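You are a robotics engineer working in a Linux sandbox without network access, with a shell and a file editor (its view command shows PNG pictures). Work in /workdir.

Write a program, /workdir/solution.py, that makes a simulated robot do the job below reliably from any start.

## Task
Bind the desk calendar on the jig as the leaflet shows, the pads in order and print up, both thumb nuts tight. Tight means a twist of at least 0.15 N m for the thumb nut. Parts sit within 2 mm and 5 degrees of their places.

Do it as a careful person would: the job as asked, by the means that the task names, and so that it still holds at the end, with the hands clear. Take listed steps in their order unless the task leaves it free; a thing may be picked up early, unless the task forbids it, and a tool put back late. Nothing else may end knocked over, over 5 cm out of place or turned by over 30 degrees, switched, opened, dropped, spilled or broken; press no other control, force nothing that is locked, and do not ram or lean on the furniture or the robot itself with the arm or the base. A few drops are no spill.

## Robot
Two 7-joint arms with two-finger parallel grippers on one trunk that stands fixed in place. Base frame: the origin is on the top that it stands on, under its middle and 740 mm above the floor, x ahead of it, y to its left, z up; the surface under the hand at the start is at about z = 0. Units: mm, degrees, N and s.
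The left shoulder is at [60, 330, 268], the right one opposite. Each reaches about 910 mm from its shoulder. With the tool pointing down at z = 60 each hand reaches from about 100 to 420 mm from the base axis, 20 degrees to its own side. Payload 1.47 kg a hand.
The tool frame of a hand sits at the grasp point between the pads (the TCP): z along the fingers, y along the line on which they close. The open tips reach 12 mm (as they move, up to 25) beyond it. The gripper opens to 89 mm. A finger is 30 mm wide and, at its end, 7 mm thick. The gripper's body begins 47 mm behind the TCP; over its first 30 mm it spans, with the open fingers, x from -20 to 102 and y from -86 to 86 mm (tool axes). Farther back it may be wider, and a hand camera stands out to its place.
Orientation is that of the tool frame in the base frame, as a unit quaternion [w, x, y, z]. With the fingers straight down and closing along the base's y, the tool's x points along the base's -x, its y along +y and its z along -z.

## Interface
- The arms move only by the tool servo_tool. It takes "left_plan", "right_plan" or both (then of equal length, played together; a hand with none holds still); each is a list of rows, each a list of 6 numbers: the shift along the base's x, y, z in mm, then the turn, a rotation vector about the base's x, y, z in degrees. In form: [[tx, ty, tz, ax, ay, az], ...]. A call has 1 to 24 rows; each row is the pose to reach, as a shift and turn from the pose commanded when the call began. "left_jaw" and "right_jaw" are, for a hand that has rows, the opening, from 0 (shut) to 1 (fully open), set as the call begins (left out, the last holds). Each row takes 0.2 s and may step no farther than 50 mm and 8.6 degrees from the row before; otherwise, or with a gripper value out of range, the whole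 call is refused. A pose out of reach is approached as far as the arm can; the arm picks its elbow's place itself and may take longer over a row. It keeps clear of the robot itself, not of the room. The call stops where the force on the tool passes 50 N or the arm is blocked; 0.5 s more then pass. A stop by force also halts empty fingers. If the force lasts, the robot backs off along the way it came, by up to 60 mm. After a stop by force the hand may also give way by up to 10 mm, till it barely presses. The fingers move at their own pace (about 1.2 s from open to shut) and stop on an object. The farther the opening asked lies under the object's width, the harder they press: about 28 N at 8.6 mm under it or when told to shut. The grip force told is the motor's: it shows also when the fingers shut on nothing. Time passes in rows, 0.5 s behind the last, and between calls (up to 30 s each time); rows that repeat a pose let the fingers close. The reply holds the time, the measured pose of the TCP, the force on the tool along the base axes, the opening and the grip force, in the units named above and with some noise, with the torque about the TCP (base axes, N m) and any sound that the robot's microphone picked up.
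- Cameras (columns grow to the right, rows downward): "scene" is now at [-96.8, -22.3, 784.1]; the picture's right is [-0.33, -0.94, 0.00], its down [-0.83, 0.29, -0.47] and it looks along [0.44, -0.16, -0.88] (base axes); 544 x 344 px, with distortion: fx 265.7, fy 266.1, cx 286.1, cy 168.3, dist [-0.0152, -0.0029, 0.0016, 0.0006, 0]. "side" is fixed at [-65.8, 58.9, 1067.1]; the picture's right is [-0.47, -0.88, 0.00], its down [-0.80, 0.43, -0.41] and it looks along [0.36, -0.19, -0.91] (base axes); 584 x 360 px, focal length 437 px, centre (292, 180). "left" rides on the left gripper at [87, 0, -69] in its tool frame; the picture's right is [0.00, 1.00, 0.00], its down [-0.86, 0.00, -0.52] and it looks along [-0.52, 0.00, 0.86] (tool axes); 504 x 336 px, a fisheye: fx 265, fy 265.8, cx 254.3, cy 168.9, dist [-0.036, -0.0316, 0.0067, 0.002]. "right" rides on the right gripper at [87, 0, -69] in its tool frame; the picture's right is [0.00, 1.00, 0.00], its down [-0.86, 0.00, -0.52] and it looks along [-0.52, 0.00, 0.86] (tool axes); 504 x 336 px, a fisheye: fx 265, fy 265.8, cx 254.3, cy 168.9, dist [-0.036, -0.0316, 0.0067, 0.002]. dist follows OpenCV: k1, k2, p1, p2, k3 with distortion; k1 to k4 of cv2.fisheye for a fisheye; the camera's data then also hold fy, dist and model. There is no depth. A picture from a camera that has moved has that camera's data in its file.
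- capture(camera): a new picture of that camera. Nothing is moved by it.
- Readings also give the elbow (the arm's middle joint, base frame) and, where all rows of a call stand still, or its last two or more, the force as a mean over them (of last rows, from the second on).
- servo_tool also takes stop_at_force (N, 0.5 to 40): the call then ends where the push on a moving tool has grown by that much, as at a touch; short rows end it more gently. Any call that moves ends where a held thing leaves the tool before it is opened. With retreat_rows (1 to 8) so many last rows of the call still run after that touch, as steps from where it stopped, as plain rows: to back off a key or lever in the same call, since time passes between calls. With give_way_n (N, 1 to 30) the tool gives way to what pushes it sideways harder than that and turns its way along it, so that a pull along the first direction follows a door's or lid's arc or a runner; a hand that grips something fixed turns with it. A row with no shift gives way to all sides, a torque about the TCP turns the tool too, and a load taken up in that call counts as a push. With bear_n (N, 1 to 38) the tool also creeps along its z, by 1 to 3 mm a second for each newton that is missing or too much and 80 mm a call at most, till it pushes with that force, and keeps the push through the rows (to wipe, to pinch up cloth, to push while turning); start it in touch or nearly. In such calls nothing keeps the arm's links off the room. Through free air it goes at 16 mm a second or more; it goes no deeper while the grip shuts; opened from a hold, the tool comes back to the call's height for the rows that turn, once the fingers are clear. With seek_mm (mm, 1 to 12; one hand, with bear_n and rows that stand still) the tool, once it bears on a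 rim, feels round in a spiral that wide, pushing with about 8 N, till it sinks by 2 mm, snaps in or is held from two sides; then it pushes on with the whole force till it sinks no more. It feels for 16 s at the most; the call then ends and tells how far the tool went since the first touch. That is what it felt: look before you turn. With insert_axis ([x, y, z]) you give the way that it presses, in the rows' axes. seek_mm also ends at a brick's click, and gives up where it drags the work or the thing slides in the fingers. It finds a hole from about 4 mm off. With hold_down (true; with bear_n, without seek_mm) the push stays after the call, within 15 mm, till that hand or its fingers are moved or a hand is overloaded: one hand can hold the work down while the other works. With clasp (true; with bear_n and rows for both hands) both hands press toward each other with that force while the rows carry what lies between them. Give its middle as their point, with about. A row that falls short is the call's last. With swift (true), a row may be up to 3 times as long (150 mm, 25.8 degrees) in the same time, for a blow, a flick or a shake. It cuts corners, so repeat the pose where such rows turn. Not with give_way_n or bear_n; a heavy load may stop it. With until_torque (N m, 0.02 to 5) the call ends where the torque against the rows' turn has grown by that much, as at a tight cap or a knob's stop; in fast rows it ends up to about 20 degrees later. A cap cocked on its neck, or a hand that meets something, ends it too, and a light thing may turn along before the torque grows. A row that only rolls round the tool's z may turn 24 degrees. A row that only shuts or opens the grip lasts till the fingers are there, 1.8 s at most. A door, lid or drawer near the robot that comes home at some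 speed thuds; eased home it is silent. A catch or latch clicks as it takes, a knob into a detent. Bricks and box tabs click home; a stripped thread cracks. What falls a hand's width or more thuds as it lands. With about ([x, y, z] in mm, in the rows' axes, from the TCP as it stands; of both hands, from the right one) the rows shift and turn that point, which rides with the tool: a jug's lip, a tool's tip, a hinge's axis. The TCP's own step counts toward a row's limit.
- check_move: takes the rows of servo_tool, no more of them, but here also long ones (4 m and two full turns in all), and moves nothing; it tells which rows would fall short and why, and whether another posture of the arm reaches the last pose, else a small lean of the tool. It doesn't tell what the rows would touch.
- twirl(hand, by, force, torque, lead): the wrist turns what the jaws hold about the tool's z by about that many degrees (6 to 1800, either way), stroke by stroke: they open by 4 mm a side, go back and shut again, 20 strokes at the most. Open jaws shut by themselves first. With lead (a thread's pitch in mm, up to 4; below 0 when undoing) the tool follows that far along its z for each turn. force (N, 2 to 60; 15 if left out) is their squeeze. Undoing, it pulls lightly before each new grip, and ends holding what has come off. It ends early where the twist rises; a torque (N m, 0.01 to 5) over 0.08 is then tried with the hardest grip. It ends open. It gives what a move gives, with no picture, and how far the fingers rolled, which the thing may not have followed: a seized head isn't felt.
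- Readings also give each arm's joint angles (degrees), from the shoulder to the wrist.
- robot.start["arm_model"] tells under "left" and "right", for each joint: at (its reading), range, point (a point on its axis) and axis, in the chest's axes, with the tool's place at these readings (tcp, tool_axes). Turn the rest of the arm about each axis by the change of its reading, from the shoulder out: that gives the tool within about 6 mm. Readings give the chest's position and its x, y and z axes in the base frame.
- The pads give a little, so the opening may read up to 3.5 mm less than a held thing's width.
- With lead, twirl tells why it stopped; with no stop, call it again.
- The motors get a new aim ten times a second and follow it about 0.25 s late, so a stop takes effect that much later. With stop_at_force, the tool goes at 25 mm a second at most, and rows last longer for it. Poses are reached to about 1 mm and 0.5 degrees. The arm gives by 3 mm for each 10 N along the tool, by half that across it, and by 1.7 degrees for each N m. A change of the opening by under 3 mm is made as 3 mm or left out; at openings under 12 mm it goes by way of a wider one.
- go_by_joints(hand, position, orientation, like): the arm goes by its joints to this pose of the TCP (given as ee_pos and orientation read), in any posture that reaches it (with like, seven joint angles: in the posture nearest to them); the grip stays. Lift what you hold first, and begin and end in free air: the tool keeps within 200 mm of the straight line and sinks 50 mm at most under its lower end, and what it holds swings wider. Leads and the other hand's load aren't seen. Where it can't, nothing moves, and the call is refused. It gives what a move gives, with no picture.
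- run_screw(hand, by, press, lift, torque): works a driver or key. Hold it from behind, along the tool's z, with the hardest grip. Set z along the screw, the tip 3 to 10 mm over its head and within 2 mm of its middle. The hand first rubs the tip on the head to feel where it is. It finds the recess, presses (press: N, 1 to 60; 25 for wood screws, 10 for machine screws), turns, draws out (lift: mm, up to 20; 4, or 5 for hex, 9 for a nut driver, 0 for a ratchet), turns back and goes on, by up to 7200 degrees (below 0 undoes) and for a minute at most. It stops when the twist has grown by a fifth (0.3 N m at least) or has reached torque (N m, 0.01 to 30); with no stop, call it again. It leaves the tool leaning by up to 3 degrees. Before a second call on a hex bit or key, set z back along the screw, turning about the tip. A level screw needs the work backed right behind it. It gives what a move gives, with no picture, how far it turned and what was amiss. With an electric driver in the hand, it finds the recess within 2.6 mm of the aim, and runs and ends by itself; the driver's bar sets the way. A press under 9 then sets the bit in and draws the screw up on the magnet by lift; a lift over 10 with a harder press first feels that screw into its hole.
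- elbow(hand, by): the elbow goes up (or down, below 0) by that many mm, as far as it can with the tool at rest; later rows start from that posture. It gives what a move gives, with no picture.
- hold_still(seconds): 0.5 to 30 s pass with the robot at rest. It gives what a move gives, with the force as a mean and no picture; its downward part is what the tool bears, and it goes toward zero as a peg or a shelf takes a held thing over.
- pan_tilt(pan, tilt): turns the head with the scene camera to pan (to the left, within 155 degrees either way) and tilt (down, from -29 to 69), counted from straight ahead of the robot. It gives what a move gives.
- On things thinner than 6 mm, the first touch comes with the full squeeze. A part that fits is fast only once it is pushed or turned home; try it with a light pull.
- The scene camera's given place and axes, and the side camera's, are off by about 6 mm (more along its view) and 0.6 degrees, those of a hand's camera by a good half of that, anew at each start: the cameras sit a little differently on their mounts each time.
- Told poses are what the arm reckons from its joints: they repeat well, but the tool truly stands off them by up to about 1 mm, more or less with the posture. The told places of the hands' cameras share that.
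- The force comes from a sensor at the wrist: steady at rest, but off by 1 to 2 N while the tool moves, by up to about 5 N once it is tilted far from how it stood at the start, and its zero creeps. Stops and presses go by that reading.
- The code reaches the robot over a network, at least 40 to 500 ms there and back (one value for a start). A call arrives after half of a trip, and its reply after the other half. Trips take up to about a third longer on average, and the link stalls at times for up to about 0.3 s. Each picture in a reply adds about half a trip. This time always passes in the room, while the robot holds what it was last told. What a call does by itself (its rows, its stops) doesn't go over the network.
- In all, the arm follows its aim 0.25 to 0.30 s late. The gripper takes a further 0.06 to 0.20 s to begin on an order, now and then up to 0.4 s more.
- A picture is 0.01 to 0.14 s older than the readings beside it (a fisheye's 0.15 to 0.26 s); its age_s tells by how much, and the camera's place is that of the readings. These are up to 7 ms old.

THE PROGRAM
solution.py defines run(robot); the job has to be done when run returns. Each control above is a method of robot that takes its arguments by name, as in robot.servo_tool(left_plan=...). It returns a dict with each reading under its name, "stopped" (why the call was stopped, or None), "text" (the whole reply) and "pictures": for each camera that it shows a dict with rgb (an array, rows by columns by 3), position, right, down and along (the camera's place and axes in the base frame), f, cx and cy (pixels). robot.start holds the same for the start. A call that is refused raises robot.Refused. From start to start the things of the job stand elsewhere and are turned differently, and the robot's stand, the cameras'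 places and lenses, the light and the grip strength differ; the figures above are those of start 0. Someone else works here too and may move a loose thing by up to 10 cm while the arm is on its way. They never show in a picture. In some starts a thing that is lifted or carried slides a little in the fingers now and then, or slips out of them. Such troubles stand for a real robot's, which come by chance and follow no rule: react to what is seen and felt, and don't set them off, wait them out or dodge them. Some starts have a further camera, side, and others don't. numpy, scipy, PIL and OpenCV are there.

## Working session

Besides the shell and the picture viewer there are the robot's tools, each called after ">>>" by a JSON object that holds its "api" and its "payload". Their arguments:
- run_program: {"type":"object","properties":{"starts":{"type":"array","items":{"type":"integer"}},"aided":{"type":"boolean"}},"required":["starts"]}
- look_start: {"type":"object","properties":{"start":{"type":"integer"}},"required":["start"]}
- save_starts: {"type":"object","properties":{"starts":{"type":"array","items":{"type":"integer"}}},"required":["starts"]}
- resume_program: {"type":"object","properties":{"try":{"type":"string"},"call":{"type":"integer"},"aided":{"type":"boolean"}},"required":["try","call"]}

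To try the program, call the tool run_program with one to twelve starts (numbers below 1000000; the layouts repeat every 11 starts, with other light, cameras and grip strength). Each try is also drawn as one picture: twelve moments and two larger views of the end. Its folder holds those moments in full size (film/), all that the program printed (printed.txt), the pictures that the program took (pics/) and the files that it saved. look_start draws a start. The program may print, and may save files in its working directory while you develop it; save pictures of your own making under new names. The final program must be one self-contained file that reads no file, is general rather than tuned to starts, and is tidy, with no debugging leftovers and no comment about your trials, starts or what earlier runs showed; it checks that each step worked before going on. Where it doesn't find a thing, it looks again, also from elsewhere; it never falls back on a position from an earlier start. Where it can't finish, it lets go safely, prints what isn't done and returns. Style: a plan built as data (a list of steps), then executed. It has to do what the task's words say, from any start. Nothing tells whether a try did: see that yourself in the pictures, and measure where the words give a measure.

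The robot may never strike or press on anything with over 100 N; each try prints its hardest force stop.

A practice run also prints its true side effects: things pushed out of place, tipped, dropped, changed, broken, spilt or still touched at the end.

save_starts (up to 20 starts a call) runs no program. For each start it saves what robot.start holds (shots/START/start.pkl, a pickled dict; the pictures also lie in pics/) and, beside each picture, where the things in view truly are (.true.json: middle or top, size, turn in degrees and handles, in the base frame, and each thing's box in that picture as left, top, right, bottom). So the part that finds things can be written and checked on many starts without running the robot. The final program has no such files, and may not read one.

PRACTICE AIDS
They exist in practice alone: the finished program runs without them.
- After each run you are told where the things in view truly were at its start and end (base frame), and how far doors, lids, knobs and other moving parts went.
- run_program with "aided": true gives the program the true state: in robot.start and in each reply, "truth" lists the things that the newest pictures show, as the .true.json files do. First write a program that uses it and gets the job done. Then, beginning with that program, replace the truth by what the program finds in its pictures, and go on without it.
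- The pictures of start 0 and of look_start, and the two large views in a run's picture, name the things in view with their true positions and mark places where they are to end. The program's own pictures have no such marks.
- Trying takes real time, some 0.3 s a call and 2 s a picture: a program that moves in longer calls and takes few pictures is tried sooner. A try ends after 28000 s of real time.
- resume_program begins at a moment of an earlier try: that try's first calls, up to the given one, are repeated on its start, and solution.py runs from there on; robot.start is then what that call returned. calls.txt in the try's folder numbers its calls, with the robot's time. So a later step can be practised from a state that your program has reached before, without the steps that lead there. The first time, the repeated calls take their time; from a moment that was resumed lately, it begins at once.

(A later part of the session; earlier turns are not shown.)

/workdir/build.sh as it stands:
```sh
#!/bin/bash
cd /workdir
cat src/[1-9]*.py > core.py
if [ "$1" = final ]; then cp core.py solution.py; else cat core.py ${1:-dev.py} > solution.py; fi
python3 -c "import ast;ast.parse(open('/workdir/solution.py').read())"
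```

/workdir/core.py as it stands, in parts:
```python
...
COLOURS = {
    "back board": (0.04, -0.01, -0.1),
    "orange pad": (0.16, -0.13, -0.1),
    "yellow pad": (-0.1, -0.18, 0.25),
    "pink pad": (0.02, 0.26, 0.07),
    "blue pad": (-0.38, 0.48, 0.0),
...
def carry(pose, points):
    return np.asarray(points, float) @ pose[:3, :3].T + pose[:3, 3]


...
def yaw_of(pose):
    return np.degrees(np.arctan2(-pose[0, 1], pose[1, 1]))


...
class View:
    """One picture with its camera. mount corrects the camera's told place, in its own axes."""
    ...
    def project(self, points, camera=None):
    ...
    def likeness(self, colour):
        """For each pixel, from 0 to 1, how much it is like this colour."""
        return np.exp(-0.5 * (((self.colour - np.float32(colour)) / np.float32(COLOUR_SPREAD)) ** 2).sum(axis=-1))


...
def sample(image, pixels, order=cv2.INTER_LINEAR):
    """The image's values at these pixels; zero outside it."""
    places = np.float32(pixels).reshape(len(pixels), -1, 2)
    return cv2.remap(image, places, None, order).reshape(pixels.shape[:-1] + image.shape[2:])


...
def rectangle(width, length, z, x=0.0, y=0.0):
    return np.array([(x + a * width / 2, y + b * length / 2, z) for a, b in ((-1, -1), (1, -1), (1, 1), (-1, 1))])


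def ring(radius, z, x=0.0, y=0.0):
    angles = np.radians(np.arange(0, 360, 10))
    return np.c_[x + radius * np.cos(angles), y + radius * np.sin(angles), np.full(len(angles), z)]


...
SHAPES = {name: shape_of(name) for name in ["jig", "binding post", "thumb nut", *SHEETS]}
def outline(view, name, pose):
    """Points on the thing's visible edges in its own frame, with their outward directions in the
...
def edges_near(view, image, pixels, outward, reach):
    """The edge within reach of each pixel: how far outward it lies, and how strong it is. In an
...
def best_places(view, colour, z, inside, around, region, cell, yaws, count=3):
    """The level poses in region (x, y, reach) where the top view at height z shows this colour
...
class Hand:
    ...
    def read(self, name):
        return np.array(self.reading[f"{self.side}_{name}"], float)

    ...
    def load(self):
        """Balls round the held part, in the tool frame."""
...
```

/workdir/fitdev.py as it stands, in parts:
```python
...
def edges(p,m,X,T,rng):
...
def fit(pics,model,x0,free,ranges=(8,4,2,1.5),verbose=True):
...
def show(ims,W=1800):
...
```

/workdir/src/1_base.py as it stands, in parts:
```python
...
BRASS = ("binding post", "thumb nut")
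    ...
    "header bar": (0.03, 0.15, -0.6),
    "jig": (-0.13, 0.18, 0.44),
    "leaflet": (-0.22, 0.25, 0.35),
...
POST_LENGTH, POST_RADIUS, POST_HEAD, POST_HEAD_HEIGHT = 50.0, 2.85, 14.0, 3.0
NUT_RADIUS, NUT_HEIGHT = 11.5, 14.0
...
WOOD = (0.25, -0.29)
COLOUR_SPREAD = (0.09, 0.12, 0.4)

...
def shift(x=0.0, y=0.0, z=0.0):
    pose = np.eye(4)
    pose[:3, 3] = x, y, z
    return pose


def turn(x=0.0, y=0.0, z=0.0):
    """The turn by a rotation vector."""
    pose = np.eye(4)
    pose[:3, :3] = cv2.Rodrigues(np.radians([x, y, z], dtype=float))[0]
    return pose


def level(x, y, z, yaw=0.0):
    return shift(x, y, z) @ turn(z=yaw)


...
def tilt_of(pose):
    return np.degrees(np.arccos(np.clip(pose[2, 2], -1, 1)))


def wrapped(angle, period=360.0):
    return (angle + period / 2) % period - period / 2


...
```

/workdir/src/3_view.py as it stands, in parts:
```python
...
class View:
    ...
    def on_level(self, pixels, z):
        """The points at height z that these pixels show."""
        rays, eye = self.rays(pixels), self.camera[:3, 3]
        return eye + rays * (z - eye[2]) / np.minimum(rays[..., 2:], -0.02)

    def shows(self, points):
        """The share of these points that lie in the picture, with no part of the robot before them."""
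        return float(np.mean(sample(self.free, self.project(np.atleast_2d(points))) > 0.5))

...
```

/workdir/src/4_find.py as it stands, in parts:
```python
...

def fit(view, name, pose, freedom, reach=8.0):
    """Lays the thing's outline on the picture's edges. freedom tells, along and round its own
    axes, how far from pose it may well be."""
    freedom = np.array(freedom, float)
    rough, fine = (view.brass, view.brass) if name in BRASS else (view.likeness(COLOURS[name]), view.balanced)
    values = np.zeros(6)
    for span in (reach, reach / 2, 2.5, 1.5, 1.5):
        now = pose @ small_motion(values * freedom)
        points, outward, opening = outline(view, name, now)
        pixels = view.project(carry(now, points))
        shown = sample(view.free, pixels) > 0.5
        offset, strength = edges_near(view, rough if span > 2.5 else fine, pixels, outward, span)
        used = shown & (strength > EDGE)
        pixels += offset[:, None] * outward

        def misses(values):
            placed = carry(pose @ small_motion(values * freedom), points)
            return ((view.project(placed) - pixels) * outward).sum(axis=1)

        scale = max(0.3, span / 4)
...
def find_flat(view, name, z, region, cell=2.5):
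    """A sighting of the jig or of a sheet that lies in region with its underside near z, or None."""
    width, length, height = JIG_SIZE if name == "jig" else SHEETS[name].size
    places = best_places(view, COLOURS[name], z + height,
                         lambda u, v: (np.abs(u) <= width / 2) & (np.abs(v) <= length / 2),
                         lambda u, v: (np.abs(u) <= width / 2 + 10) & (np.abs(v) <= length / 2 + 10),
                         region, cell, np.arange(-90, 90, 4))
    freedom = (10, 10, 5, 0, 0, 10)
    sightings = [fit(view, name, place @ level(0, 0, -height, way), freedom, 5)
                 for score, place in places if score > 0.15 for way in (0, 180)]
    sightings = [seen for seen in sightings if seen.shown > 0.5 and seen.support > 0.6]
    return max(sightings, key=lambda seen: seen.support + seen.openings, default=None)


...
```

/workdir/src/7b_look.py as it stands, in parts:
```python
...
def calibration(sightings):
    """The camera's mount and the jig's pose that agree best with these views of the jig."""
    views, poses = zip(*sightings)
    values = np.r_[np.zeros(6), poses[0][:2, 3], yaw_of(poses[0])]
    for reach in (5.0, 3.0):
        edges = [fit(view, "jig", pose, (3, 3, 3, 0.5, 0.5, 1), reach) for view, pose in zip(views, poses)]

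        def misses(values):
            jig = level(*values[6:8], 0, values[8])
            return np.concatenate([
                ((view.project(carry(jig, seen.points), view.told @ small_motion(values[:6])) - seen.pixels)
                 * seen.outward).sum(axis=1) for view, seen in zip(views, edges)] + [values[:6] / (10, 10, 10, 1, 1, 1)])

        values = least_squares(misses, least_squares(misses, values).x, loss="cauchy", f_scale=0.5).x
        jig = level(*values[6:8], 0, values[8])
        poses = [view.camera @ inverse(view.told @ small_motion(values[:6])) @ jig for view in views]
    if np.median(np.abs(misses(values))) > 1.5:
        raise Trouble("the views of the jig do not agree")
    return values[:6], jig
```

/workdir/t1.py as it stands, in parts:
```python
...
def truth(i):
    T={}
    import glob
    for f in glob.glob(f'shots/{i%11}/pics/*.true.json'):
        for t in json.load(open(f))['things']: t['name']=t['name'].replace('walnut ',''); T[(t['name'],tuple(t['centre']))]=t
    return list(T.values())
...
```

```bash
cd /workdir; ./build.sh final; cat > t6.py <<'E'
from t1 import *
import glob
def views_of(start,run=None):
    D=pickle.load(open(sorted(glob.glob(f'runs/{run or "*"}_start{start}/views.pkl'))[-1],'rb')); out=[]
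    for n,w in enumerate(D['views']):
        p=w['picture']
        if p.get('model')!='fisheye': continue
        side=min(w['hands'],key=lambda h:np.linalg.norm(h[1][:3,3]-p['position']))
        v=View(p,w['balls'],w['leaflet'],D['mounts'][side[0]]); v.rgb=p['rgb']; v.side=side[0]; v.hand=side; v.n=n; v.jig=D['jigs'][side[0]]; out.append(v)
    return out
def paint(v,name=None,pose=None,im=None,k=1,col=(0,255,255)):
    im=cv2.resize(v.rgb,None,fx=k,fy=k,interpolation=cv2.INTER_CUBIC) if im is None else im
    if name:
        for u in v.project(carry(pose,outline(v,name,pose)[0])): cv2.circle(im,tuple(np.round((u+.5)*k-.5).astype(int).tolist()),0 if k<3 else 1,col,-1)
    return im
def crop(v,name,pose,k=4,pad=12,extra=None):
    u=v.project(carry(pose,np.vstack(SHAPES[name][0]))); lo=np.clip(u.min(0)-pad,0,[480,310]).astype(int); hi=np.clip(u.max(0)+pad,20,[504,336]).astype(int)
    im=paint(v,name,pose,k=k)
    if extra is not None: paint(v,name,extra,im,k,(255,0,255))
    return im[lo[1]*k:hi[1]*k,lo[0]*k:hi[0]*k]
from fitdev import show
if __name__=='__main__':
    V=views_of(18); ims=[]
    for v in V[:8]:
        P=best_places(v,COLOURS['jig'],30,lambda u,v:(abs(u)<=26)&(abs(v)<=85),lambda u,v:(abs(u)<=36)&(abs(v)<=95),(348,-163,45),2.5,np.arange(-90,90,4))
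        s=fit(v,'jig',v.jig,(10,10,5,0,0,10),5); print(v.n,[(round(float(a),2),p[:2,3],round(yaw_of(p))) for a,p in P[:1]],np.round([s.shown,s.support,s.openings],2),np.median(sample(v.colour,v.project(carry(v.jig,rectangle(20,100,30)))),0))
    for v in V[:3]:
        im=paint(v); im[v.free<.5]=im[v.free<.5]*.6+[90,0,0]; ims.append(im)
    for v in V[:3]: ims.append(np.dstack([np.clip(v.brass*400,0,255),np.clip(-v.colour[...,1]*255,0,255),v.likeness(COLOURS['jig'])*255]).astype(np.uint8))
    show(ims,1520)
E
python3 t6.py
```

```text
1 [(0.96, array([ 335.5, -173. ]), -2)] [1. 1. 1.] [-0.12  0.19  0.24]
2 [(0.56, array([ 335.5, -173. ]), -2)] [0.97 0.98 1.  ] [-0.07  0.09 -0.2 ]
3 [(0.65, array([ 335.5, -173. ]), -2)] [1.   0.97 1.  ] [-0.07  0.12 -0.05]
4 [(0.49, array([ 335.5, -170.5]), -2)] [0.91 0.99 0.98] [-0.09  0.13 -0.08]
5 [(0.66, array([ 335.5, -173. ]), -2)] [1.   0.99 1.  ] [-0.07  0.12 -0.2 ]
6 [(0.58, array([ 335.5, -175.5]), -2)] [0.99 0.99 1.  ] [-0.05  0.12 -0.25]
7 [(0.91, array([ 335.5, -173. ]), -2)] [1. 1. 1.] [-0.1   0.16  0.17]
8 [(0.62, array([ 335.5, -175.5]), -2)] [1. 1. 1.] [-0.05  0.1  -0.29]
```

View /tmp/m.png

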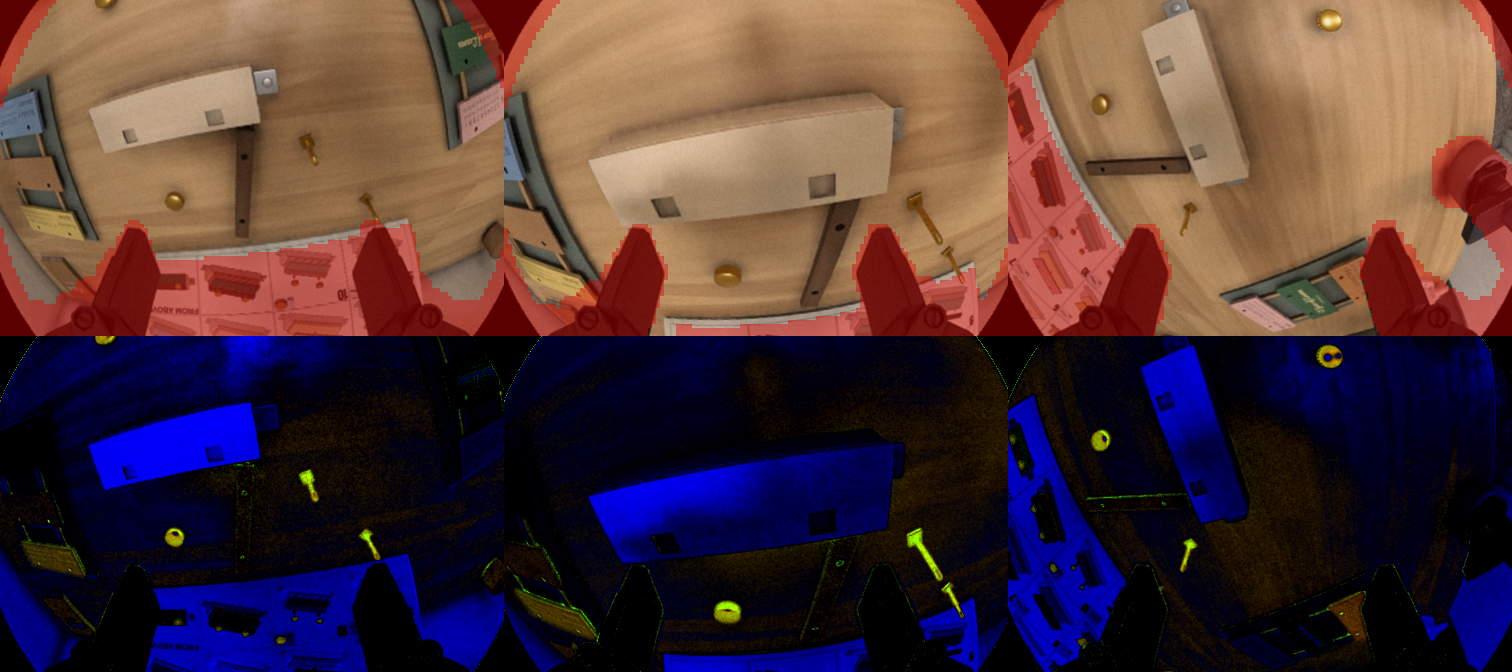

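```bash
cd /workdir; python3 - <<'E'
s=open('src/4_find.py').read()
s=s.replace('''def fit(view, name, pose, freedom, reach=8.0):
    """Lays the thing's outline on the picture's edges. freedom tells, along and round its own
    axes, how far from pose it may well be."""''','''def fit(view, name, pose, freedom, reach):
    """Lays the thing's outline on the picture's edges within reach mm of it. freedom tells, along
    and round its own axes, how far from pose it may well be."""''')
s=s.replace('''    for span in (reach, reach / 2, 2.5, 1.5, 1.5):
''','''    widest = max(3.0, reach / view.grain(pose[:3, 3]))
    for span in (*np.geomspace(widest, 2.0, 2 + int(np.log2(widest))), 1.5):
''').replace("rough if span > 2.5 else fine","rough if span > 3.5 else fine")
s=s.replace('''freedom, 5)
''','''freedom, 2 * cell)
''')
s+='''

def rests_of(name):
    """The ways in which a brass part may rest on a level top."""
    if name == "thumb nut":
        lying = shift(z=NUT_RADIUS) @ turn(y=90)
        return [np.eye(4)] + [turn(z=yaw) @ lying for yaw in range(0, 180, 15)]
    slope = np.degrees(np.arctan2(POST_HEAD / 2 - POST_RADIUS, POST_LENGTH - 2 - POST_HEAD_HEIGHT))
    lying = shift(z=POST_HEAD / 2 + 0.2) @ turn(y=90 + slope)
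    return [turn(z=yaw) for yaw in range(0, 90, 10)] + [turn(z=yaw) @ lying for yaw in range(0, 360, 10)]


def silhouette(view, name, pose, corner, size):
    """The pixels that the thing covers in a window of the picture."""
    mask = np.zeros(size[::-1], np.uint8)
    for body in SHAPES[name][0]:
        hull = cv2.convexHull(np.int32(np.round(8 * (view.project(carry(pose, body)) - corner))))
        cv2.fillConvexPoly(mask, hull, 1, shift=3)
    return mask


def brass_blobs(view):
    """Each patch of brass in the picture, as the corner of a window and the mask within it."""
    mask = (cv2.GaussianBlur(view.colour[..., 1], (0, 0), 0.7) < -0.4) & (view.brass > 0.1) & (view.free > 0.5)
    mask = cv2.morphologyEx(np.uint8(mask), cv2.MORPH_CLOSE, np.ones((3, 3)))
    for contour in cv2.findContours(mask, cv2.RETR_EXTERNAL, cv2.CHAIN_APPROX_NONE)[0]:
        x, y, width, height = cv2.boundingRect(contour)
        margin = max(width, height)
        corner = np.array([x - margin, y - margin])
        blob = np.zeros((height + 2 * margin, width + 2 * margin), np.uint8)
        cv2.drawContours(blob, [contour - corner], 0, 1, cv2.FILLED)
        if blob.sum() >= 25:
            yield corner, blob


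def middle_of(mask):
    return np.argwhere(mask).mean(axis=0)[::-1]


def find_brass(view, floor=0.0):
    """The names and the sightings of the posts and nuts that rest on a top at this height."""
    found = []
    for corner, blob in brass_blobs(view):
        matches = []
        target = view.on_level([corner + middle_of(blob)], floor + 8)[0]
        for name in BRASS if 100 < blob.sum() * view.grain(target) ** 2 < 1100 else ():
            for rest in rests_of(name):
                pose = shift(*target[:2] - carry(rest, (0, 0, 10))[:2], floor) @ rest
                for _ in range(3):
                    mask = silhouette(view, name, pose, corner, blob.shape[::-1])
                    overlap, placed = (mask & blob).sum() / (mask | blob).sum(), pose
                    if mask.any():
                        height = floor + carry(rest, (0, 0, 0.4 * SHAPES[name][0][-1][:, 2].max()))[2]
                        now, then = view.on_level([corner + middle_of(mask), corner + middle_of(blob)], height)
                        pose = shift(*then - now) @ pose
                matches.append((overlap + 0.06 * (tilt_of(rest) < 1), name, placed))
        if matches:
            overlap, name, pose = max(matches, key=lambda match: match[0])
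            seen = fit(view, name, pose, level_freedom(name, pose), 2.0)
            if overlap > 0.6 and seen.shown > 0.8 and seen.support > 0.55:
                found.append((name, seen))
    return found


def level_freedom(name, pose):
    """How a brass part that rests on a level top can be off, in its own frame."""
    if tilt_of(pose) > 45:
        return 0.5, 5, 5, 10, 0, 0
    return 5, 5, 0.5, 0, 0, 0 if name == "thumb nut" else 15
'''
open('src/4_find.py','w').write(s)
s=open('src/3_view.py').read()
s=s.replace('''    def shows(self''','''    def grain(self, point):
        """How many mm a pixel spans at this point."""
        return np.linalg.norm(point - self.camera[:3, 3]) / self.focal[0]

    def shows(self''')
open('src/3_view.py','w').write(s)
s=open('src/1_base.py').read()
s=s.replace('"jig": (-0.13, 0.18, 0.44)','"jig": (-0.11, 0.16, 0.2)').replace('(0.09, 0.12, 0.4)','(0.09, 0.11, 0.5)')
open('src/1_base.py','w').write(s)
s=open('src/7b_look.py').read()
s=s.replace("for reach in (5.0, 3.0):","for reach in (2.0, 1.5):")
open('src/7b_look.py','w').write(s)
E
./build.sh final; cat > t7.py <<'E'
from t6 import *
import time,sys
ims=[];E=[];T=0;n=0
for st in (14,12,13,16,18,21):
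    V=views_of(st); tr=[t for t in truth(st) if t['name'] in BRASS]; cnt={i:0 for i in range(4)}; miss=[]
    for v in V:
        t0=time.time(); F=find_brass(v); T+=time.time()-t0; n+=1; got=set()
        for name,s in F:
            i=min(range(4),key=lambda i:np.hypot(*(s.pose[:2,3]-tr[i]['centre'][:2]))); t=tr[i]; e=s.pose[:3,3]-[*t['centre'][:2],0]; dy=wrapped(yaw_of(s.pose)-t['yaw'],90) if name!='thumb nut' else 0
            g=v.grain(s.pose[:3,3])
            if t['name']!=name or np.abs(e).max()>6 or tilt_of(s.pose)>5: print('BAD',st,v.n,name,s.pose[:3,3],round(tilt_of(s.pose)),e,round(g,2),np.round([s.shown,s.support],2)); ims.append(crop(v,name,s.pose))
            else:
                got.add(i); cnt[i]+=1; E.append((name=='thumb nut',g,*e,dy,s.support))
                if g<0.62 and len(ims)<40 and st in(14,13,18): ims.append(crop(v,name,s.pose))
        for i,t in enumerate(tr):
            P=level(*t['centre'][:2],0,t['yaw']); X=carry(P,np.vstack(SHAPES[t['name']][0]))
            if i not in got and v.shows(X)>0.99 and v.grain(P[:3,3])<1.3: miss.append((v.n,t['name'][-4:],round(v.grain(P[:3,3]),2)))
    print(st,cnt,'missed',miss)
E=np.array(E)
for k in(0,1): a=E[E[:,0]==k]; print(len(a),'mean',a[:,2:].mean(0),'std',a[:,2:].std(0),'max',abs(a[:,2:]).max(0),a[:,-1].min())
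print(T/n); show(ims,1500)
E
python3 t7.py
```

```text
BAD 14 1 thumb nut [ 285.15 -122.85   11.49] 90 [-9.85 -1.85 11.49] 1.09 [1.   0.74]
BAD 14 3 thumb nut [ 297.73 -126.96   11.49] 90 [ 2.73 -5.96 11.49] 1.04 [1.   0.81]
BAD 14 6 thumb nut [168.49 -65.57  11.48] 90 [ 1.49 -8.57 11.48] 0.85 [1.   0.59]
BAD 14 13 thumb nut [ 300.76 -124.62   11.49] 90 [ 5.76 -3.62 11.49] 1.0 [1.   0.78]
BAD 14 15 thumb nut [ 295.04 -127.65   11.5 ] 90 [ 0.04 -6.65 11.5 ] 0.99 [1.   0.71]
BAD 14 17 thumb nut [ 290.21 -123.3    11.5 ] 90 [-4.79 -2.3  11.5 ] 1.02 [1.   0.78]
BAD 14 19 thumb nut [ 293.56 -124.29   11.48] 90 [-1.44 -3.29 11.48] 1.14 [1.   0.76]
14 {0: 7, 1: 7, 2: 4, 3: 8} missed [(1, 'post', np.float64(1.29)), (1, ' nut', np.float64(1.0)), (1, ' nut', np.float64(1.14)), (2, 'post', np.float64(0.92)), (2, 'post', np.float64(1.04)), (3, 'post', np.float64(1.02)), (3, ' nut', np.float64(1.25)), (3, ' nut', np.float64(1.09)), (5, 'post', np.float64(1.07)), (5, ' nut', np.float64(1.21)), (5, ' nut', np.float64(1.01)), (6, ' nut', np.float64(0.9)), (7, 'post', np.float64(1.09)), (7, ' nut', np.float64(1.2)), (7, ' nut', np.float64(1.02)), (8, ' nut', np.float64(0.72)), (9, ' nut', np.float64(1.3)), (9, ' nut', np.float64(1.29)), (13, ' nut', np.float64(1.27)), (13, ' nut', np.float64(1.05)), (14, ' nut', np.float64(0.88)), (15, 'post', np.float64(1.01)), (15, ' nut', np.float64(1.27)), (15, ' nut', np.float64(1.04)), (17, ' nut', np.float64(1.13)), (17, ' nut', np.float64(1.06)), (19, ' nut', np.float64(1.18)), (21, 'post', np.float64(0.95)), (21, 'post', np.float64(0.95))]
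BAD 12 1 thumb nut [ 146.45 -278.63   11.46] 90 [-2.55  2.37 11.46] 1.23 [1.   0.83]
BAD 12 3 thumb nut [ 395.25 -286.48   11.48] 90 [-5.75 -3.48 11.48] 0.99 [1.   0.63]
BAD 12 4 binding post [ 343.32 -190.71    7.23] 95 [-2.68 -2.71  7.23] 0.68 [0.95 0.75]
BAD 12 5 thumb nut [ 150.74 -287.95   11.51] 90 [ 1.74 -6.95 11.51] 1.2 [1.   0.72]
BAD 12 7 thumb nut [ 398.18 -285.76   11.49] 90 [-2.82 -2.76 11.49] 1.12 [1.   0.74]
BAD 12 8 binding post [204.02 -24.87   6.93] 95 [ 5.02 -3.87  6.93] 0.76 [0.82 0.87]
BAD 12 9 thumb nut [ 395.08 -277.77   11.5 ] 90 [-5.92  5.23 11.5 ] 1.68 [1.   0.59]
BAD 12 13 thumb nut [ 157.62 -278.12   11.47] 90 [ 8.62  2.88 11.47] 1.21 [1.   0.67]
BAD 12 14 thumb nut [ 154.24 -283.09   11.38] 90 [ 5.24 -2.09 11.38] 0.74 [1.   0.63]
BAD 12 15 thumb nut [ 394.97 -284.33   11.48] 90 [-6.03 -1.33 11.48] 1.17 [1.   0.85]
BAD 12 19 thumb nut [ 400.28 -288.58   11.49] 90 [-0.72 -5.58 11.49] 1.19 [1.   0.75]
BAD 12 23 thumb nut [ 402.86 -291.11   11.51] 90 [ 1.86 -8.11 11.51] 1.57 [1.   0.71]
BAD 12 23 thumb nut [ 142.31 -284.23   11.5 ] 90 [-6.69 -3.23 11.5 ] 1.36 [1.   0.75]
12 {0: 16, 1: 4, 2: 1, 3: 4} missed [(1, ' nut', np.float64(1.27)), (3, ' nut', np.float64(1.04)), (4, ' nut', np.float64(0.79)), (5, ' nut', np.float64(1.24)), (7, ' nut', np.float64(1.16)), (9, 'post', np.float64(1.21)), (13, ' nut', np.float64(1.26)), (14, ' nut', np.float64(0.77)), (15, 'post', np.float64(1.22)), (15, ' nut', np.float64(1.21)), (17, 'post', np.float64(1.02)), (17, ' nut', np.float64(1.27)), (19, ' nut', np.float64(1.22)), (20, ' nut', np.float64(0.73))]
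BAD 13 1 thumb nut [406.72  18.95  11.51] 90 [ 0.72 -6.05 11.51] 1.24 [1.   0.68]
BAD 13 3 thumb nut [396.53  20.57  11.53] 90 [-9.47 -4.43 11.53] 1.5 [1.   0.56]
BAD 13 5 binding post [314.74 -55.89   7.22] 95 [-0.26 -6.89  7.22] 1.27 [1.   0.82]
BAD 13 5 thumb nut [409.49  14.08  11.48] 90 [  3.49 -10.92  11.48] 1.45 [1.   0.88]
BAD 13 8 thumb nut [ 217.48 -196.21   11.42] 90 [ 8.48 -1.21 11.42] 0.79 [0.9  0.56]
BAD 13 17 thumb nut [410.39  14.64  11.48] 90 [  4.39 -10.36  11.48] 1.41 [1.   0.81]
BAD 13 20 binding post [317.03 -39.65   0.06] 0 [2.03 9.35 0.06] 1.01 [1.   0.72]
BAD 13 21 thumb nut [ 204.44 -196.58   11.49] 90 [-4.56 -1.58 11.49] 1.15 [1.   0.56]
BAD 13 23 thumb nut [ 216.47 -202.78   11.48] 90 [ 7.47 -7.78 11.48] 1.55 [1.   0.75]
13 {0: 9, 1: 11, 2: 4, 3: 6} missed [(1, 'post', np.float64(1.11)), (1, ' nut', np.float64(1.27)), (1, ' nut', np.float64(1.09)), (2, 'post', np.float64(0.74)), (3, ' nut', np.float64(1.13)), (4, 'post', np.float64(0.73)), (4, ' nut', np.float64(0.65)), (5, ' nut', np.float64(1.16)), (6, ' nut', np.float64(0.85)), (7, 'post', np.float64(1.04)), (7, ' nut', np.float64(1.24)), (9, 'post', np.float64(1.17)), (10, ' nut', np.float64(1.03)), (13, 'post', np.float64(1.09)), (13, ' nut', np.float64(1.27)), (13, ' nut', np.float64(1.07)), (14, 'post', np.float64(0.73)), (15, 'post', np.float64(1.01)), (15, ' nut', np.float64(1.2)), (17, ' nut', np.float64(1.15)), (19, 'post', np.float64(1.13)), (20, 'post', np.float64(0.98)), (21, ' nut', np.float64(1.18))]
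BAD 16 3 thumb nut [ 333.72 -148.38   11.48] 90 [ 4.72 -7.38 11.48] 1.11 [1.   0.76]
BAD 16 5 thumb nut [ 324.62 -149.42   11.48] 90 [-4.38 -8.42 11.48] 1.08 [1.   0.91]
BAD 16 9 thumb nut [ 321.37 -138.83   11.48] 90 [-7.63  2.17 11.48] 1.4 [1.   0.65]
BAD 16 13 thumb nut [ 322.91 -142.07   11.49] 90 [-6.09 -1.07 11.49] 1.09 [1.   0.56]
BAD 16 15 thumb nut [ 328.57 -145.12   11.48] 90 [-0.43 -4.12 11.48] 1.01 [1.  0.7]
BAD 16 19 thumb nut [ 188.66 -195.93   11.51] 90 [-6.34 -2.93 11.51] 1.01 [1.   0.64]
BAD 16 20 thumb nut [ 320.74 -143.24   11.4 ] 90 [-8.26 -2.24 11.4 ] 0.75 [1.   0.71]
BAD 16 21 thumb nut [ 323.62 -148.31   11.47] 90 [-5.38 -7.31 11.47] 1.18 [1.   0.75]
16 {0: 11, 1: 3, 2: 3, 3: 5} missed [(1, 'post', np.float64(1.29)), (1, ' nut', np.float64(1.09)), (1, ' nut', np.float64(1.11)), (2, ' nut', np.float64(0.78)), (3, ' nut', np.float64(1.19)), (3, ' nut', np.float64(1.16)), (4, ' nut', np.float64(0.7)), (4, ' nut', np.float64(0.8)), (5, ' nut', np.float64(1.21)), (5, ' nut', np.float64(1.13)), (7, ' nut', np.float64(1.27)), (10, 'post', np.float64(1.21)), (13, 'post', np.float64(1.24)), (13, ' nut', np.float64(1.11)), (13, ' nut', np.float64(1.13)), (14, ' nut', np.float64(0.79)), (15, ' nut', np.float64(1.27)), (15, ' nut', np.float64(1.05)), (17, ' nut', np.float64(1.22)), (17, ' nut', np.float64(1.13)), (18, ' nut', np.float64(0.9)), (19, ' nut', np.float64(1.06)), (19, ' nut', np.float64(1.21)), (20, ' nut', np.float64(0.73)), (20, ' nut', np.float64(0.79)), (21, ' nut', np.float64(1.25)), (21, ' nut', np.float64(1.23))]
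BAD 18 1 binding post [489.85  24.86   7.27] 95 [-4.15 -2.14  7.27] 1.29 [1.   0.79]
BAD 18 1 thumb nut [ 441.66 -210.05   11.47] 90 [-9.34 -0.05 11.47] 1.21 [1.   0.81]
BAD 18 3 thumb nut [ 451.18 -215.08   11.5 ] 90 [ 0.18 -5.08 11.5 ] 1.16 [1.  0.7]
BAD 18 4 thumb nut [ 198.71 -223.58   11.4 ] 90 [ 0.71 -3.58 11.4 ] 0.7 [1.   0.59]
BAD 18 5 binding post [493.15  19.84   7.18] 95 [-0.85 -7.16  7.18] 1.42 [0.93 0.71]
BAD 18 9 thumb nut [ 204.23 -217.18   11.49] 90 [ 6.23  2.82 11.49] 1.51 [1.   0.56]
BAD 18 9 thumb nut [ 442.9  -209.82   11.5 ] 90 [-8.1   0.18 11.5 ] 1.52 [1.   0.71]
BAD 18 10 thumb nut [ 443.91 -206.15   11.51] 90 [-7.09  3.85 11.51] 1.45 [1.   0.73]
BAD 18 13 thumb nut [ 449.22 -215.07   11.5 ] 90 [-1.78 -5.07 11.5 ] 1.27 [1.  0.7]
BAD 18 13 thumb nut [ 209.87 -218.23   11.48] 90 [11.87  1.77 11.48] 1.13 [1.   0.72]
BAD 18 14 thumb nut [ 209.97 -223.17   11.48] 90 [11.97 -3.17 11.48] 0.65 [0.82 0.6 ]
BAD 18 15 thumb nut [ 448.5  -213.7    11.51] 90 [-2.5  -3.7  11.51] 1.05 [1.   0.75]
BAD 18 19 thumb nut [ 447.55 -216.77   11.49] 90 [-3.45 -6.77 11.49] 1.22 [1.   0.71]
BAD 18 20 thumb nut [ 204.22 -228.66   11.44] 90 [ 6.22 -8.66 11.44] 0.72 [1.   0.63]
BAD 18 21 thumb nut [ 454.96 -216.72   11.51] 90 [ 3.96 -6.72 11.51] 1.15 [1.   0.75]
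BAD 18 23 thumb nut [ 207.22 -226.95   11.5 ] 90 [ 9.22 -6.95 11.5 ] 1.52 [1.   0.68]
18 {0: 12, 1: 3, 2: 0, 3: 5} missed [(1, ' nut', np.float64(1.26)), (3, ' nut', np.float64(0.99)), (3, ' nut', np.float64(1.2)), (4, ' nut', np.float64(0.74)), (5, ' nut', np.float64(1.26)), (10, 'post', np.float64(1.19)), (13, ' nut', np.float64(1.18)), (15, ' nut', np.float64(1.09)), (16, ' nut', np.float64(0.83)), (17, ' nut', np.float64(1.29)), (19, ' nut', np.float64(1.04)), (19, ' nut', np.float64(1.26)), (20, ' nut', np.float64(0.78)), (20, ' nut', np.float64(0.79)), (21, ' nut', np.float64(1.2))]
BAD 21 1 thumb nut [486.8    3.05  11.49] 90 [ 3.8  -3.95 11.49] 1.32 [1.   0.86]
BAD 21 3 thumb nut [ 464.33 -287.04   11.47] 90 [-5.67 -3.04 11.47] 1.28 [1.   0.83]
BAD 21 4 thumb nut [ 471.39 -287.49   11.54] 90 [ 1.39 -3.49 11.54] 0.82 [1.   0.62]
BAD 21 5 thumb nut [475.59   1.21  11.47] 90 [-7.41 -5.79 11.47] 1.41 [1.   0.85]
BAD 21 7 thumb nut [ 466.87 -285.36   11.49] 90 [-3.13 -1.36 11.49] 1.16 [1.   0.76]
BAD 21 9 thumb nut [ 465.21 -279.87   11.53] 90 [-4.79  4.13 11.53] 1.77 [1.   0.76]
BAD 21 11 thumb nut [477.89  13.58  11.49] 90 [-5.11  6.58 11.49] 1.62 [1.   0.57]
BAD 21 13 thumb nut [486.77  -0.59  11.49] 90 [ 3.77 -7.59 11.49] 1.26 [1.   0.73]
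BAD 21 15 thumb nut [ 465.57 -287.83   11.47] 90 [-4.43 -3.83 11.47] 1.17 [1.  0.7]
BAD 21 17 thumb nut [474.37  -1.88  11.48] 90 [-8.63 -8.88 11.48] 1.4 [1.   0.81]
BAD 21 19 thumb nut [ 462.44 -290.47   11.48] 90 [-7.56 -6.47 11.48] 1.24 [1.   0.76]
BAD 21 20 thumb nut [ 469.91 -289.9    11.49] 90 [-0.09 -5.9  11.49] 0.77 [1.   0.56]
BAD 21 22 thumb nut [ 475.46 -291.92   11.49] 90 [ 5.46 -7.92 11.49] 1.37 [1.   0.81]
BAD 21 23 thumb nut [ 469.69 -295.26   11.49] 90 [ -0.31 -11.26  11.49] 1.69 [1.   0.59]
21 {0: 0, 1: 0, 2: 3, 3: 5} missed [(4, ' nut', np.float64(0.84)), (7, ' nut', np.float64(1.2)), (9, 'post', np.float64(1.17)), (13, ' nut', np.float64(1.29)), (15, ' nut', np.float64(1.2)), (19, ' nut', np.float64(1.29)), (20, ' nut', np.float64(0.8))]
83 mean [ 0.19  0.48 -0.09 -0.49  0.96] std [ 1.18  1.    0.09 10.22  0.06] max [ 3.84  3.87  0.36 42.42  1.  ] 0.7948717948717948
48 mean [-1.    0.54 -0.12  0.    0.69] std [1.44 1.87 0.09 0.   0.13] max [4.17 4.8  0.45 0.   1.  ] 0.5714285714285714
0.2827126997104589
```

View /tmp/m.png

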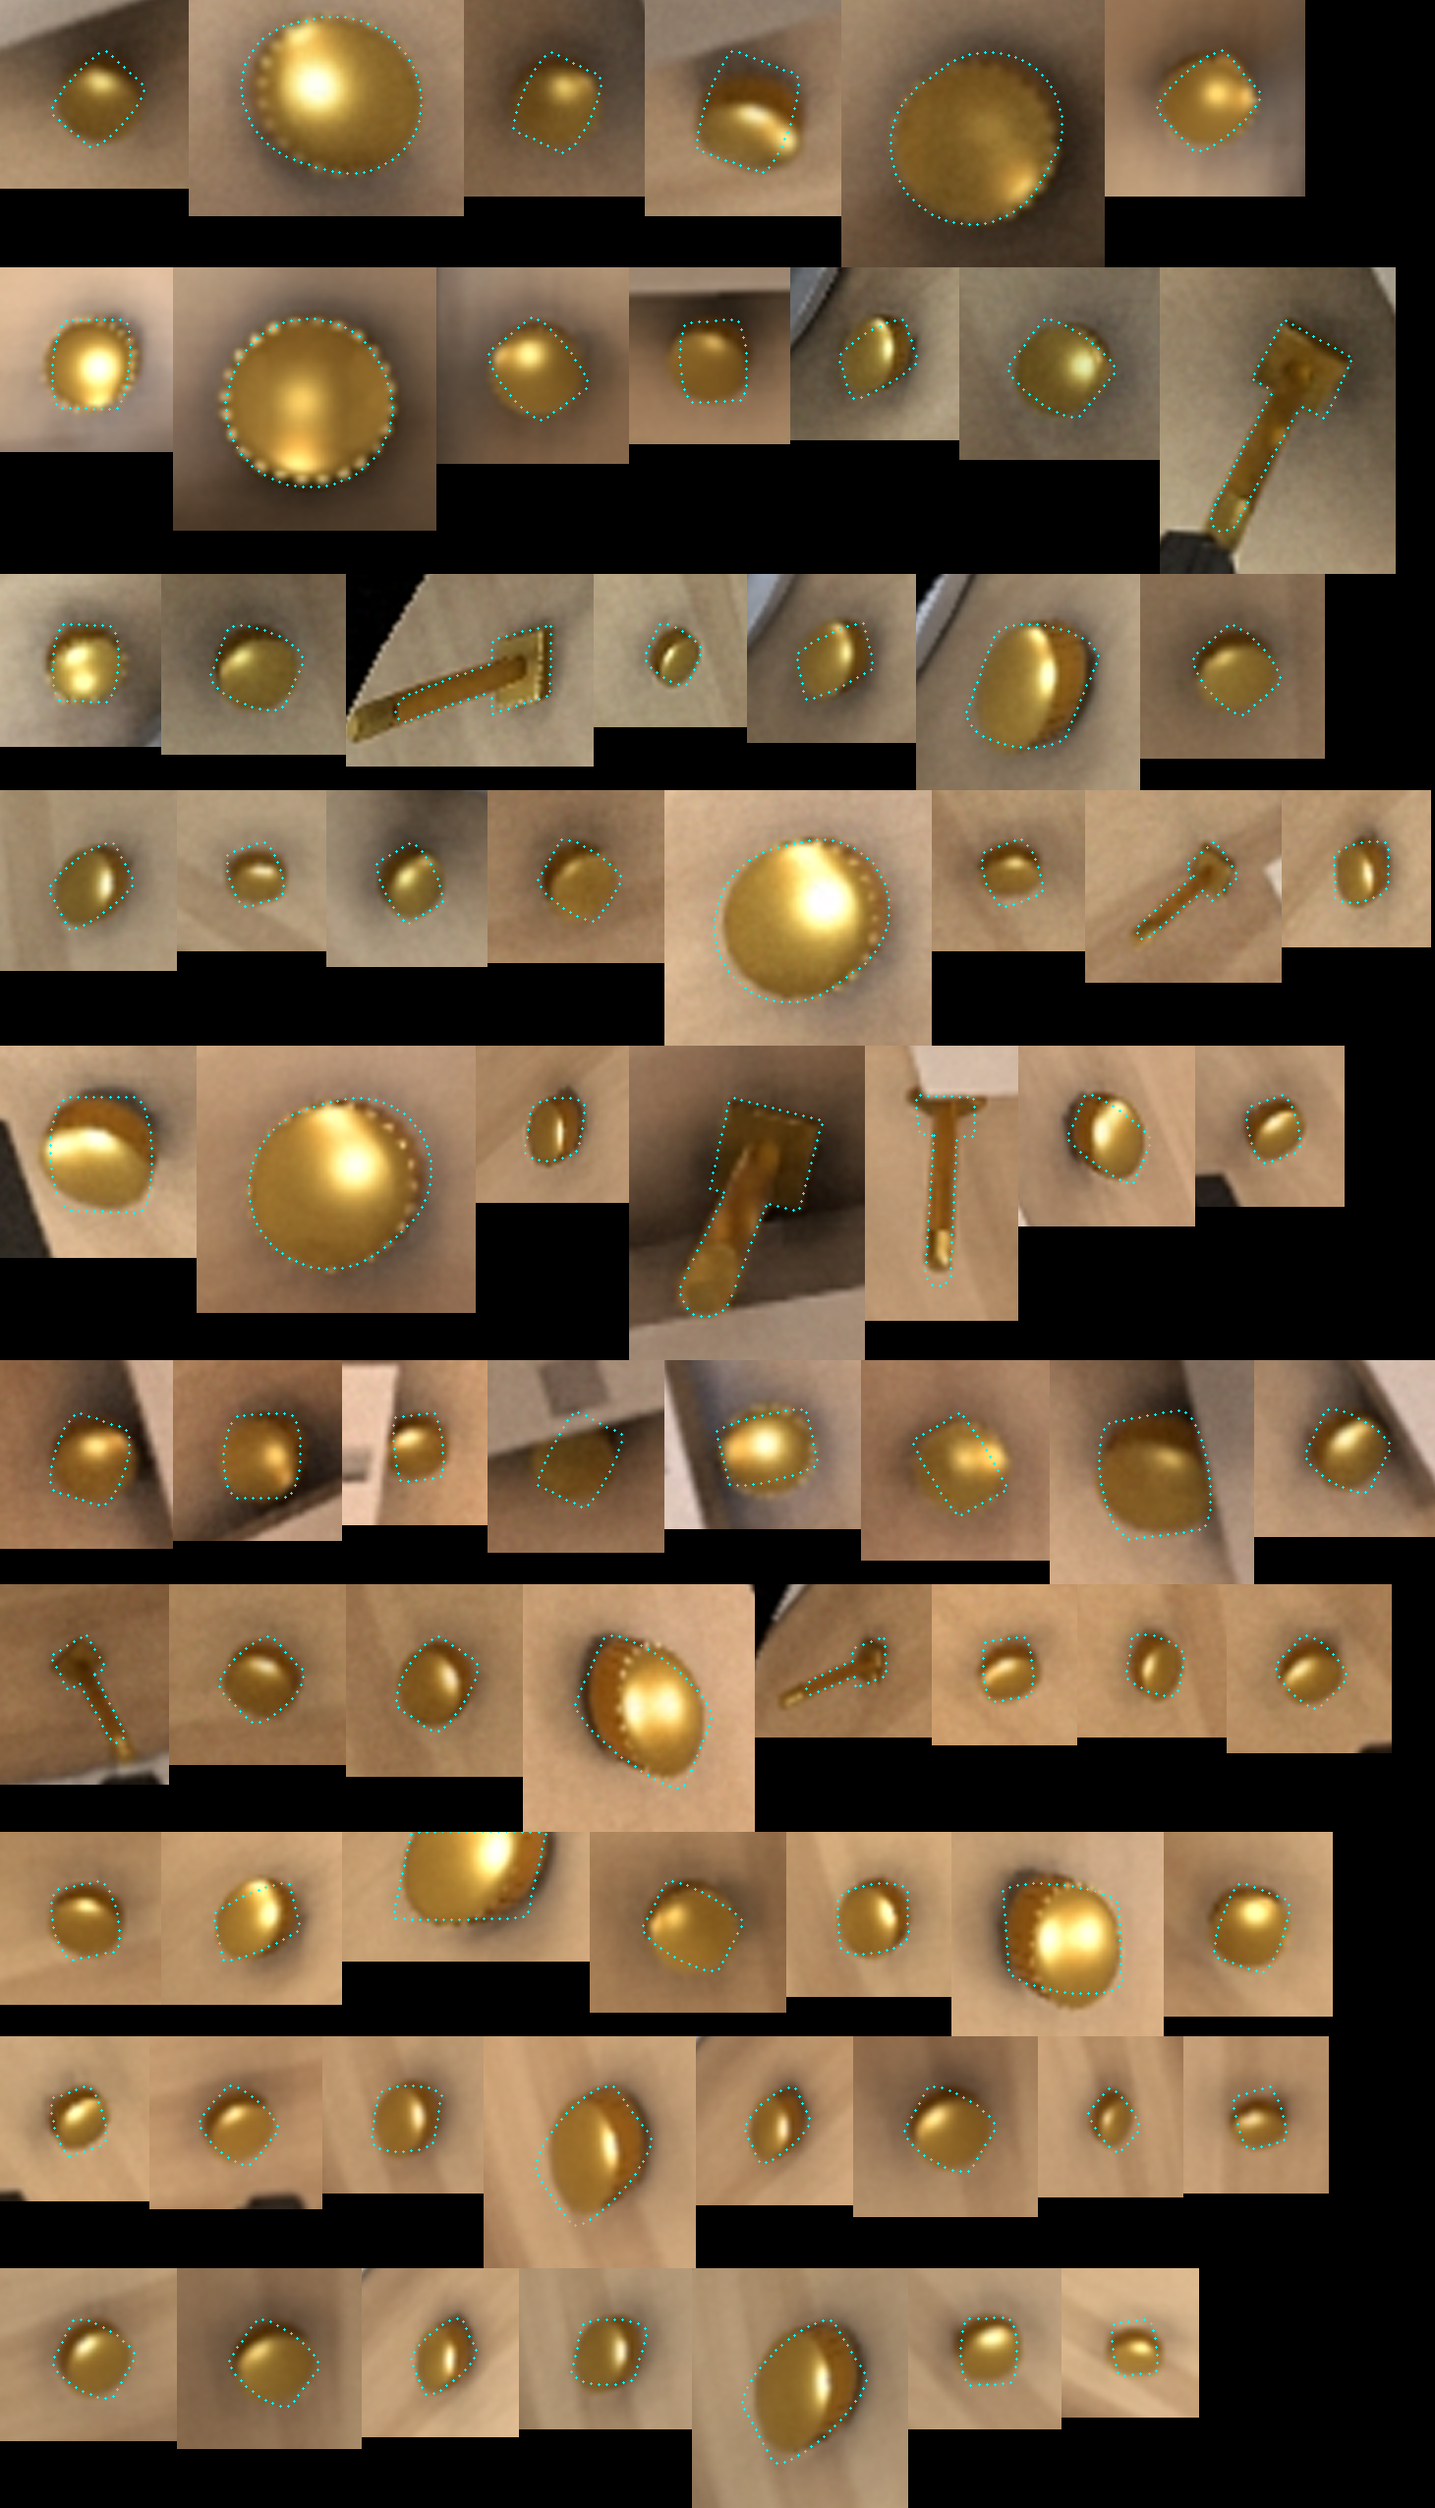

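```bash
cd /workdir; cat > t8.py <<'E'
from t6 import *
C=[]
for st in (14,12,13,16,18,21):
    tr=[t for t in truth(st) if t['name']=='thumb nut']
    for v in views_of(st):
        for t in tr:
            P=level(*t['centre'][:2],0); g=v.grain(P[:3,3]); d=v.camera[:3,3]-P[:3,3]
            if v.shows(carry(P,np.vstack([ring(16,0),ring(16,14)])))>0.99 and g<0.95: C.append((v,P,np.degrees(np.arctan2(np.hypot(*d[:2]),d[2])),g))
print(len(C),max(c[2] for c in C))
def score(r,z0,rt=None):
    SHAPES['thumb nut']=([np.vstack([ring(r,z0),ring(r,14)])],[]); out=[]
    for v,P,a,g in C:
        s=fit(v,'thumb nut',P,(5,5,0,0,0,0),3); pts,o,_=outline(v,'thumb nut',s.pose); off,st=edges_near(v,v.brass,v.project(carry(s.pose,pts)),o,2.5); out.append((np.minimum(np.abs(off),1.5).mean()*g,np.median(off)*g))
    return np.mean(out,0)
for r in(10.75,11,11.25,11.5): print(r,[tuple(score(r,z).round(2).tolist()) for z in(3,4,5,6,7)])
score(11.1,5); C.sort(key=lambda c:-c[2]); show([crop(v,'thumb nut',fit(v,'thumb nut',P,(5,5,0,0,0,0),3).pose,6,8) for v,P,a,g in C[:6]],1500); print([round(c[2]) for c in C[:6]])
E
python3 t8.py
```

```text
45 53.70338422246925
10.75 [(0.42, 0.05), (0.39, 0.17), (0.43, 0.29), (0.5, 0.42), (0.57, 0.53)]
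11 [(0.39, -0.09), (0.33, 0.02), (0.31, 0.14), (0.37, 0.27), (0.47, 0.38)]
11.25 [(0.41, -0.2), (0.32, -0.12), (0.25, -0.02), (0.25, 0.1), (0.33, 0.22)]
11.5 [(0.47, -0.27), (0.39, -0.26), (0.3, -0.18), (0.23, -0.07), (0.23, 0.05)]
[54, 50, 48, 48, 47, 47]
```

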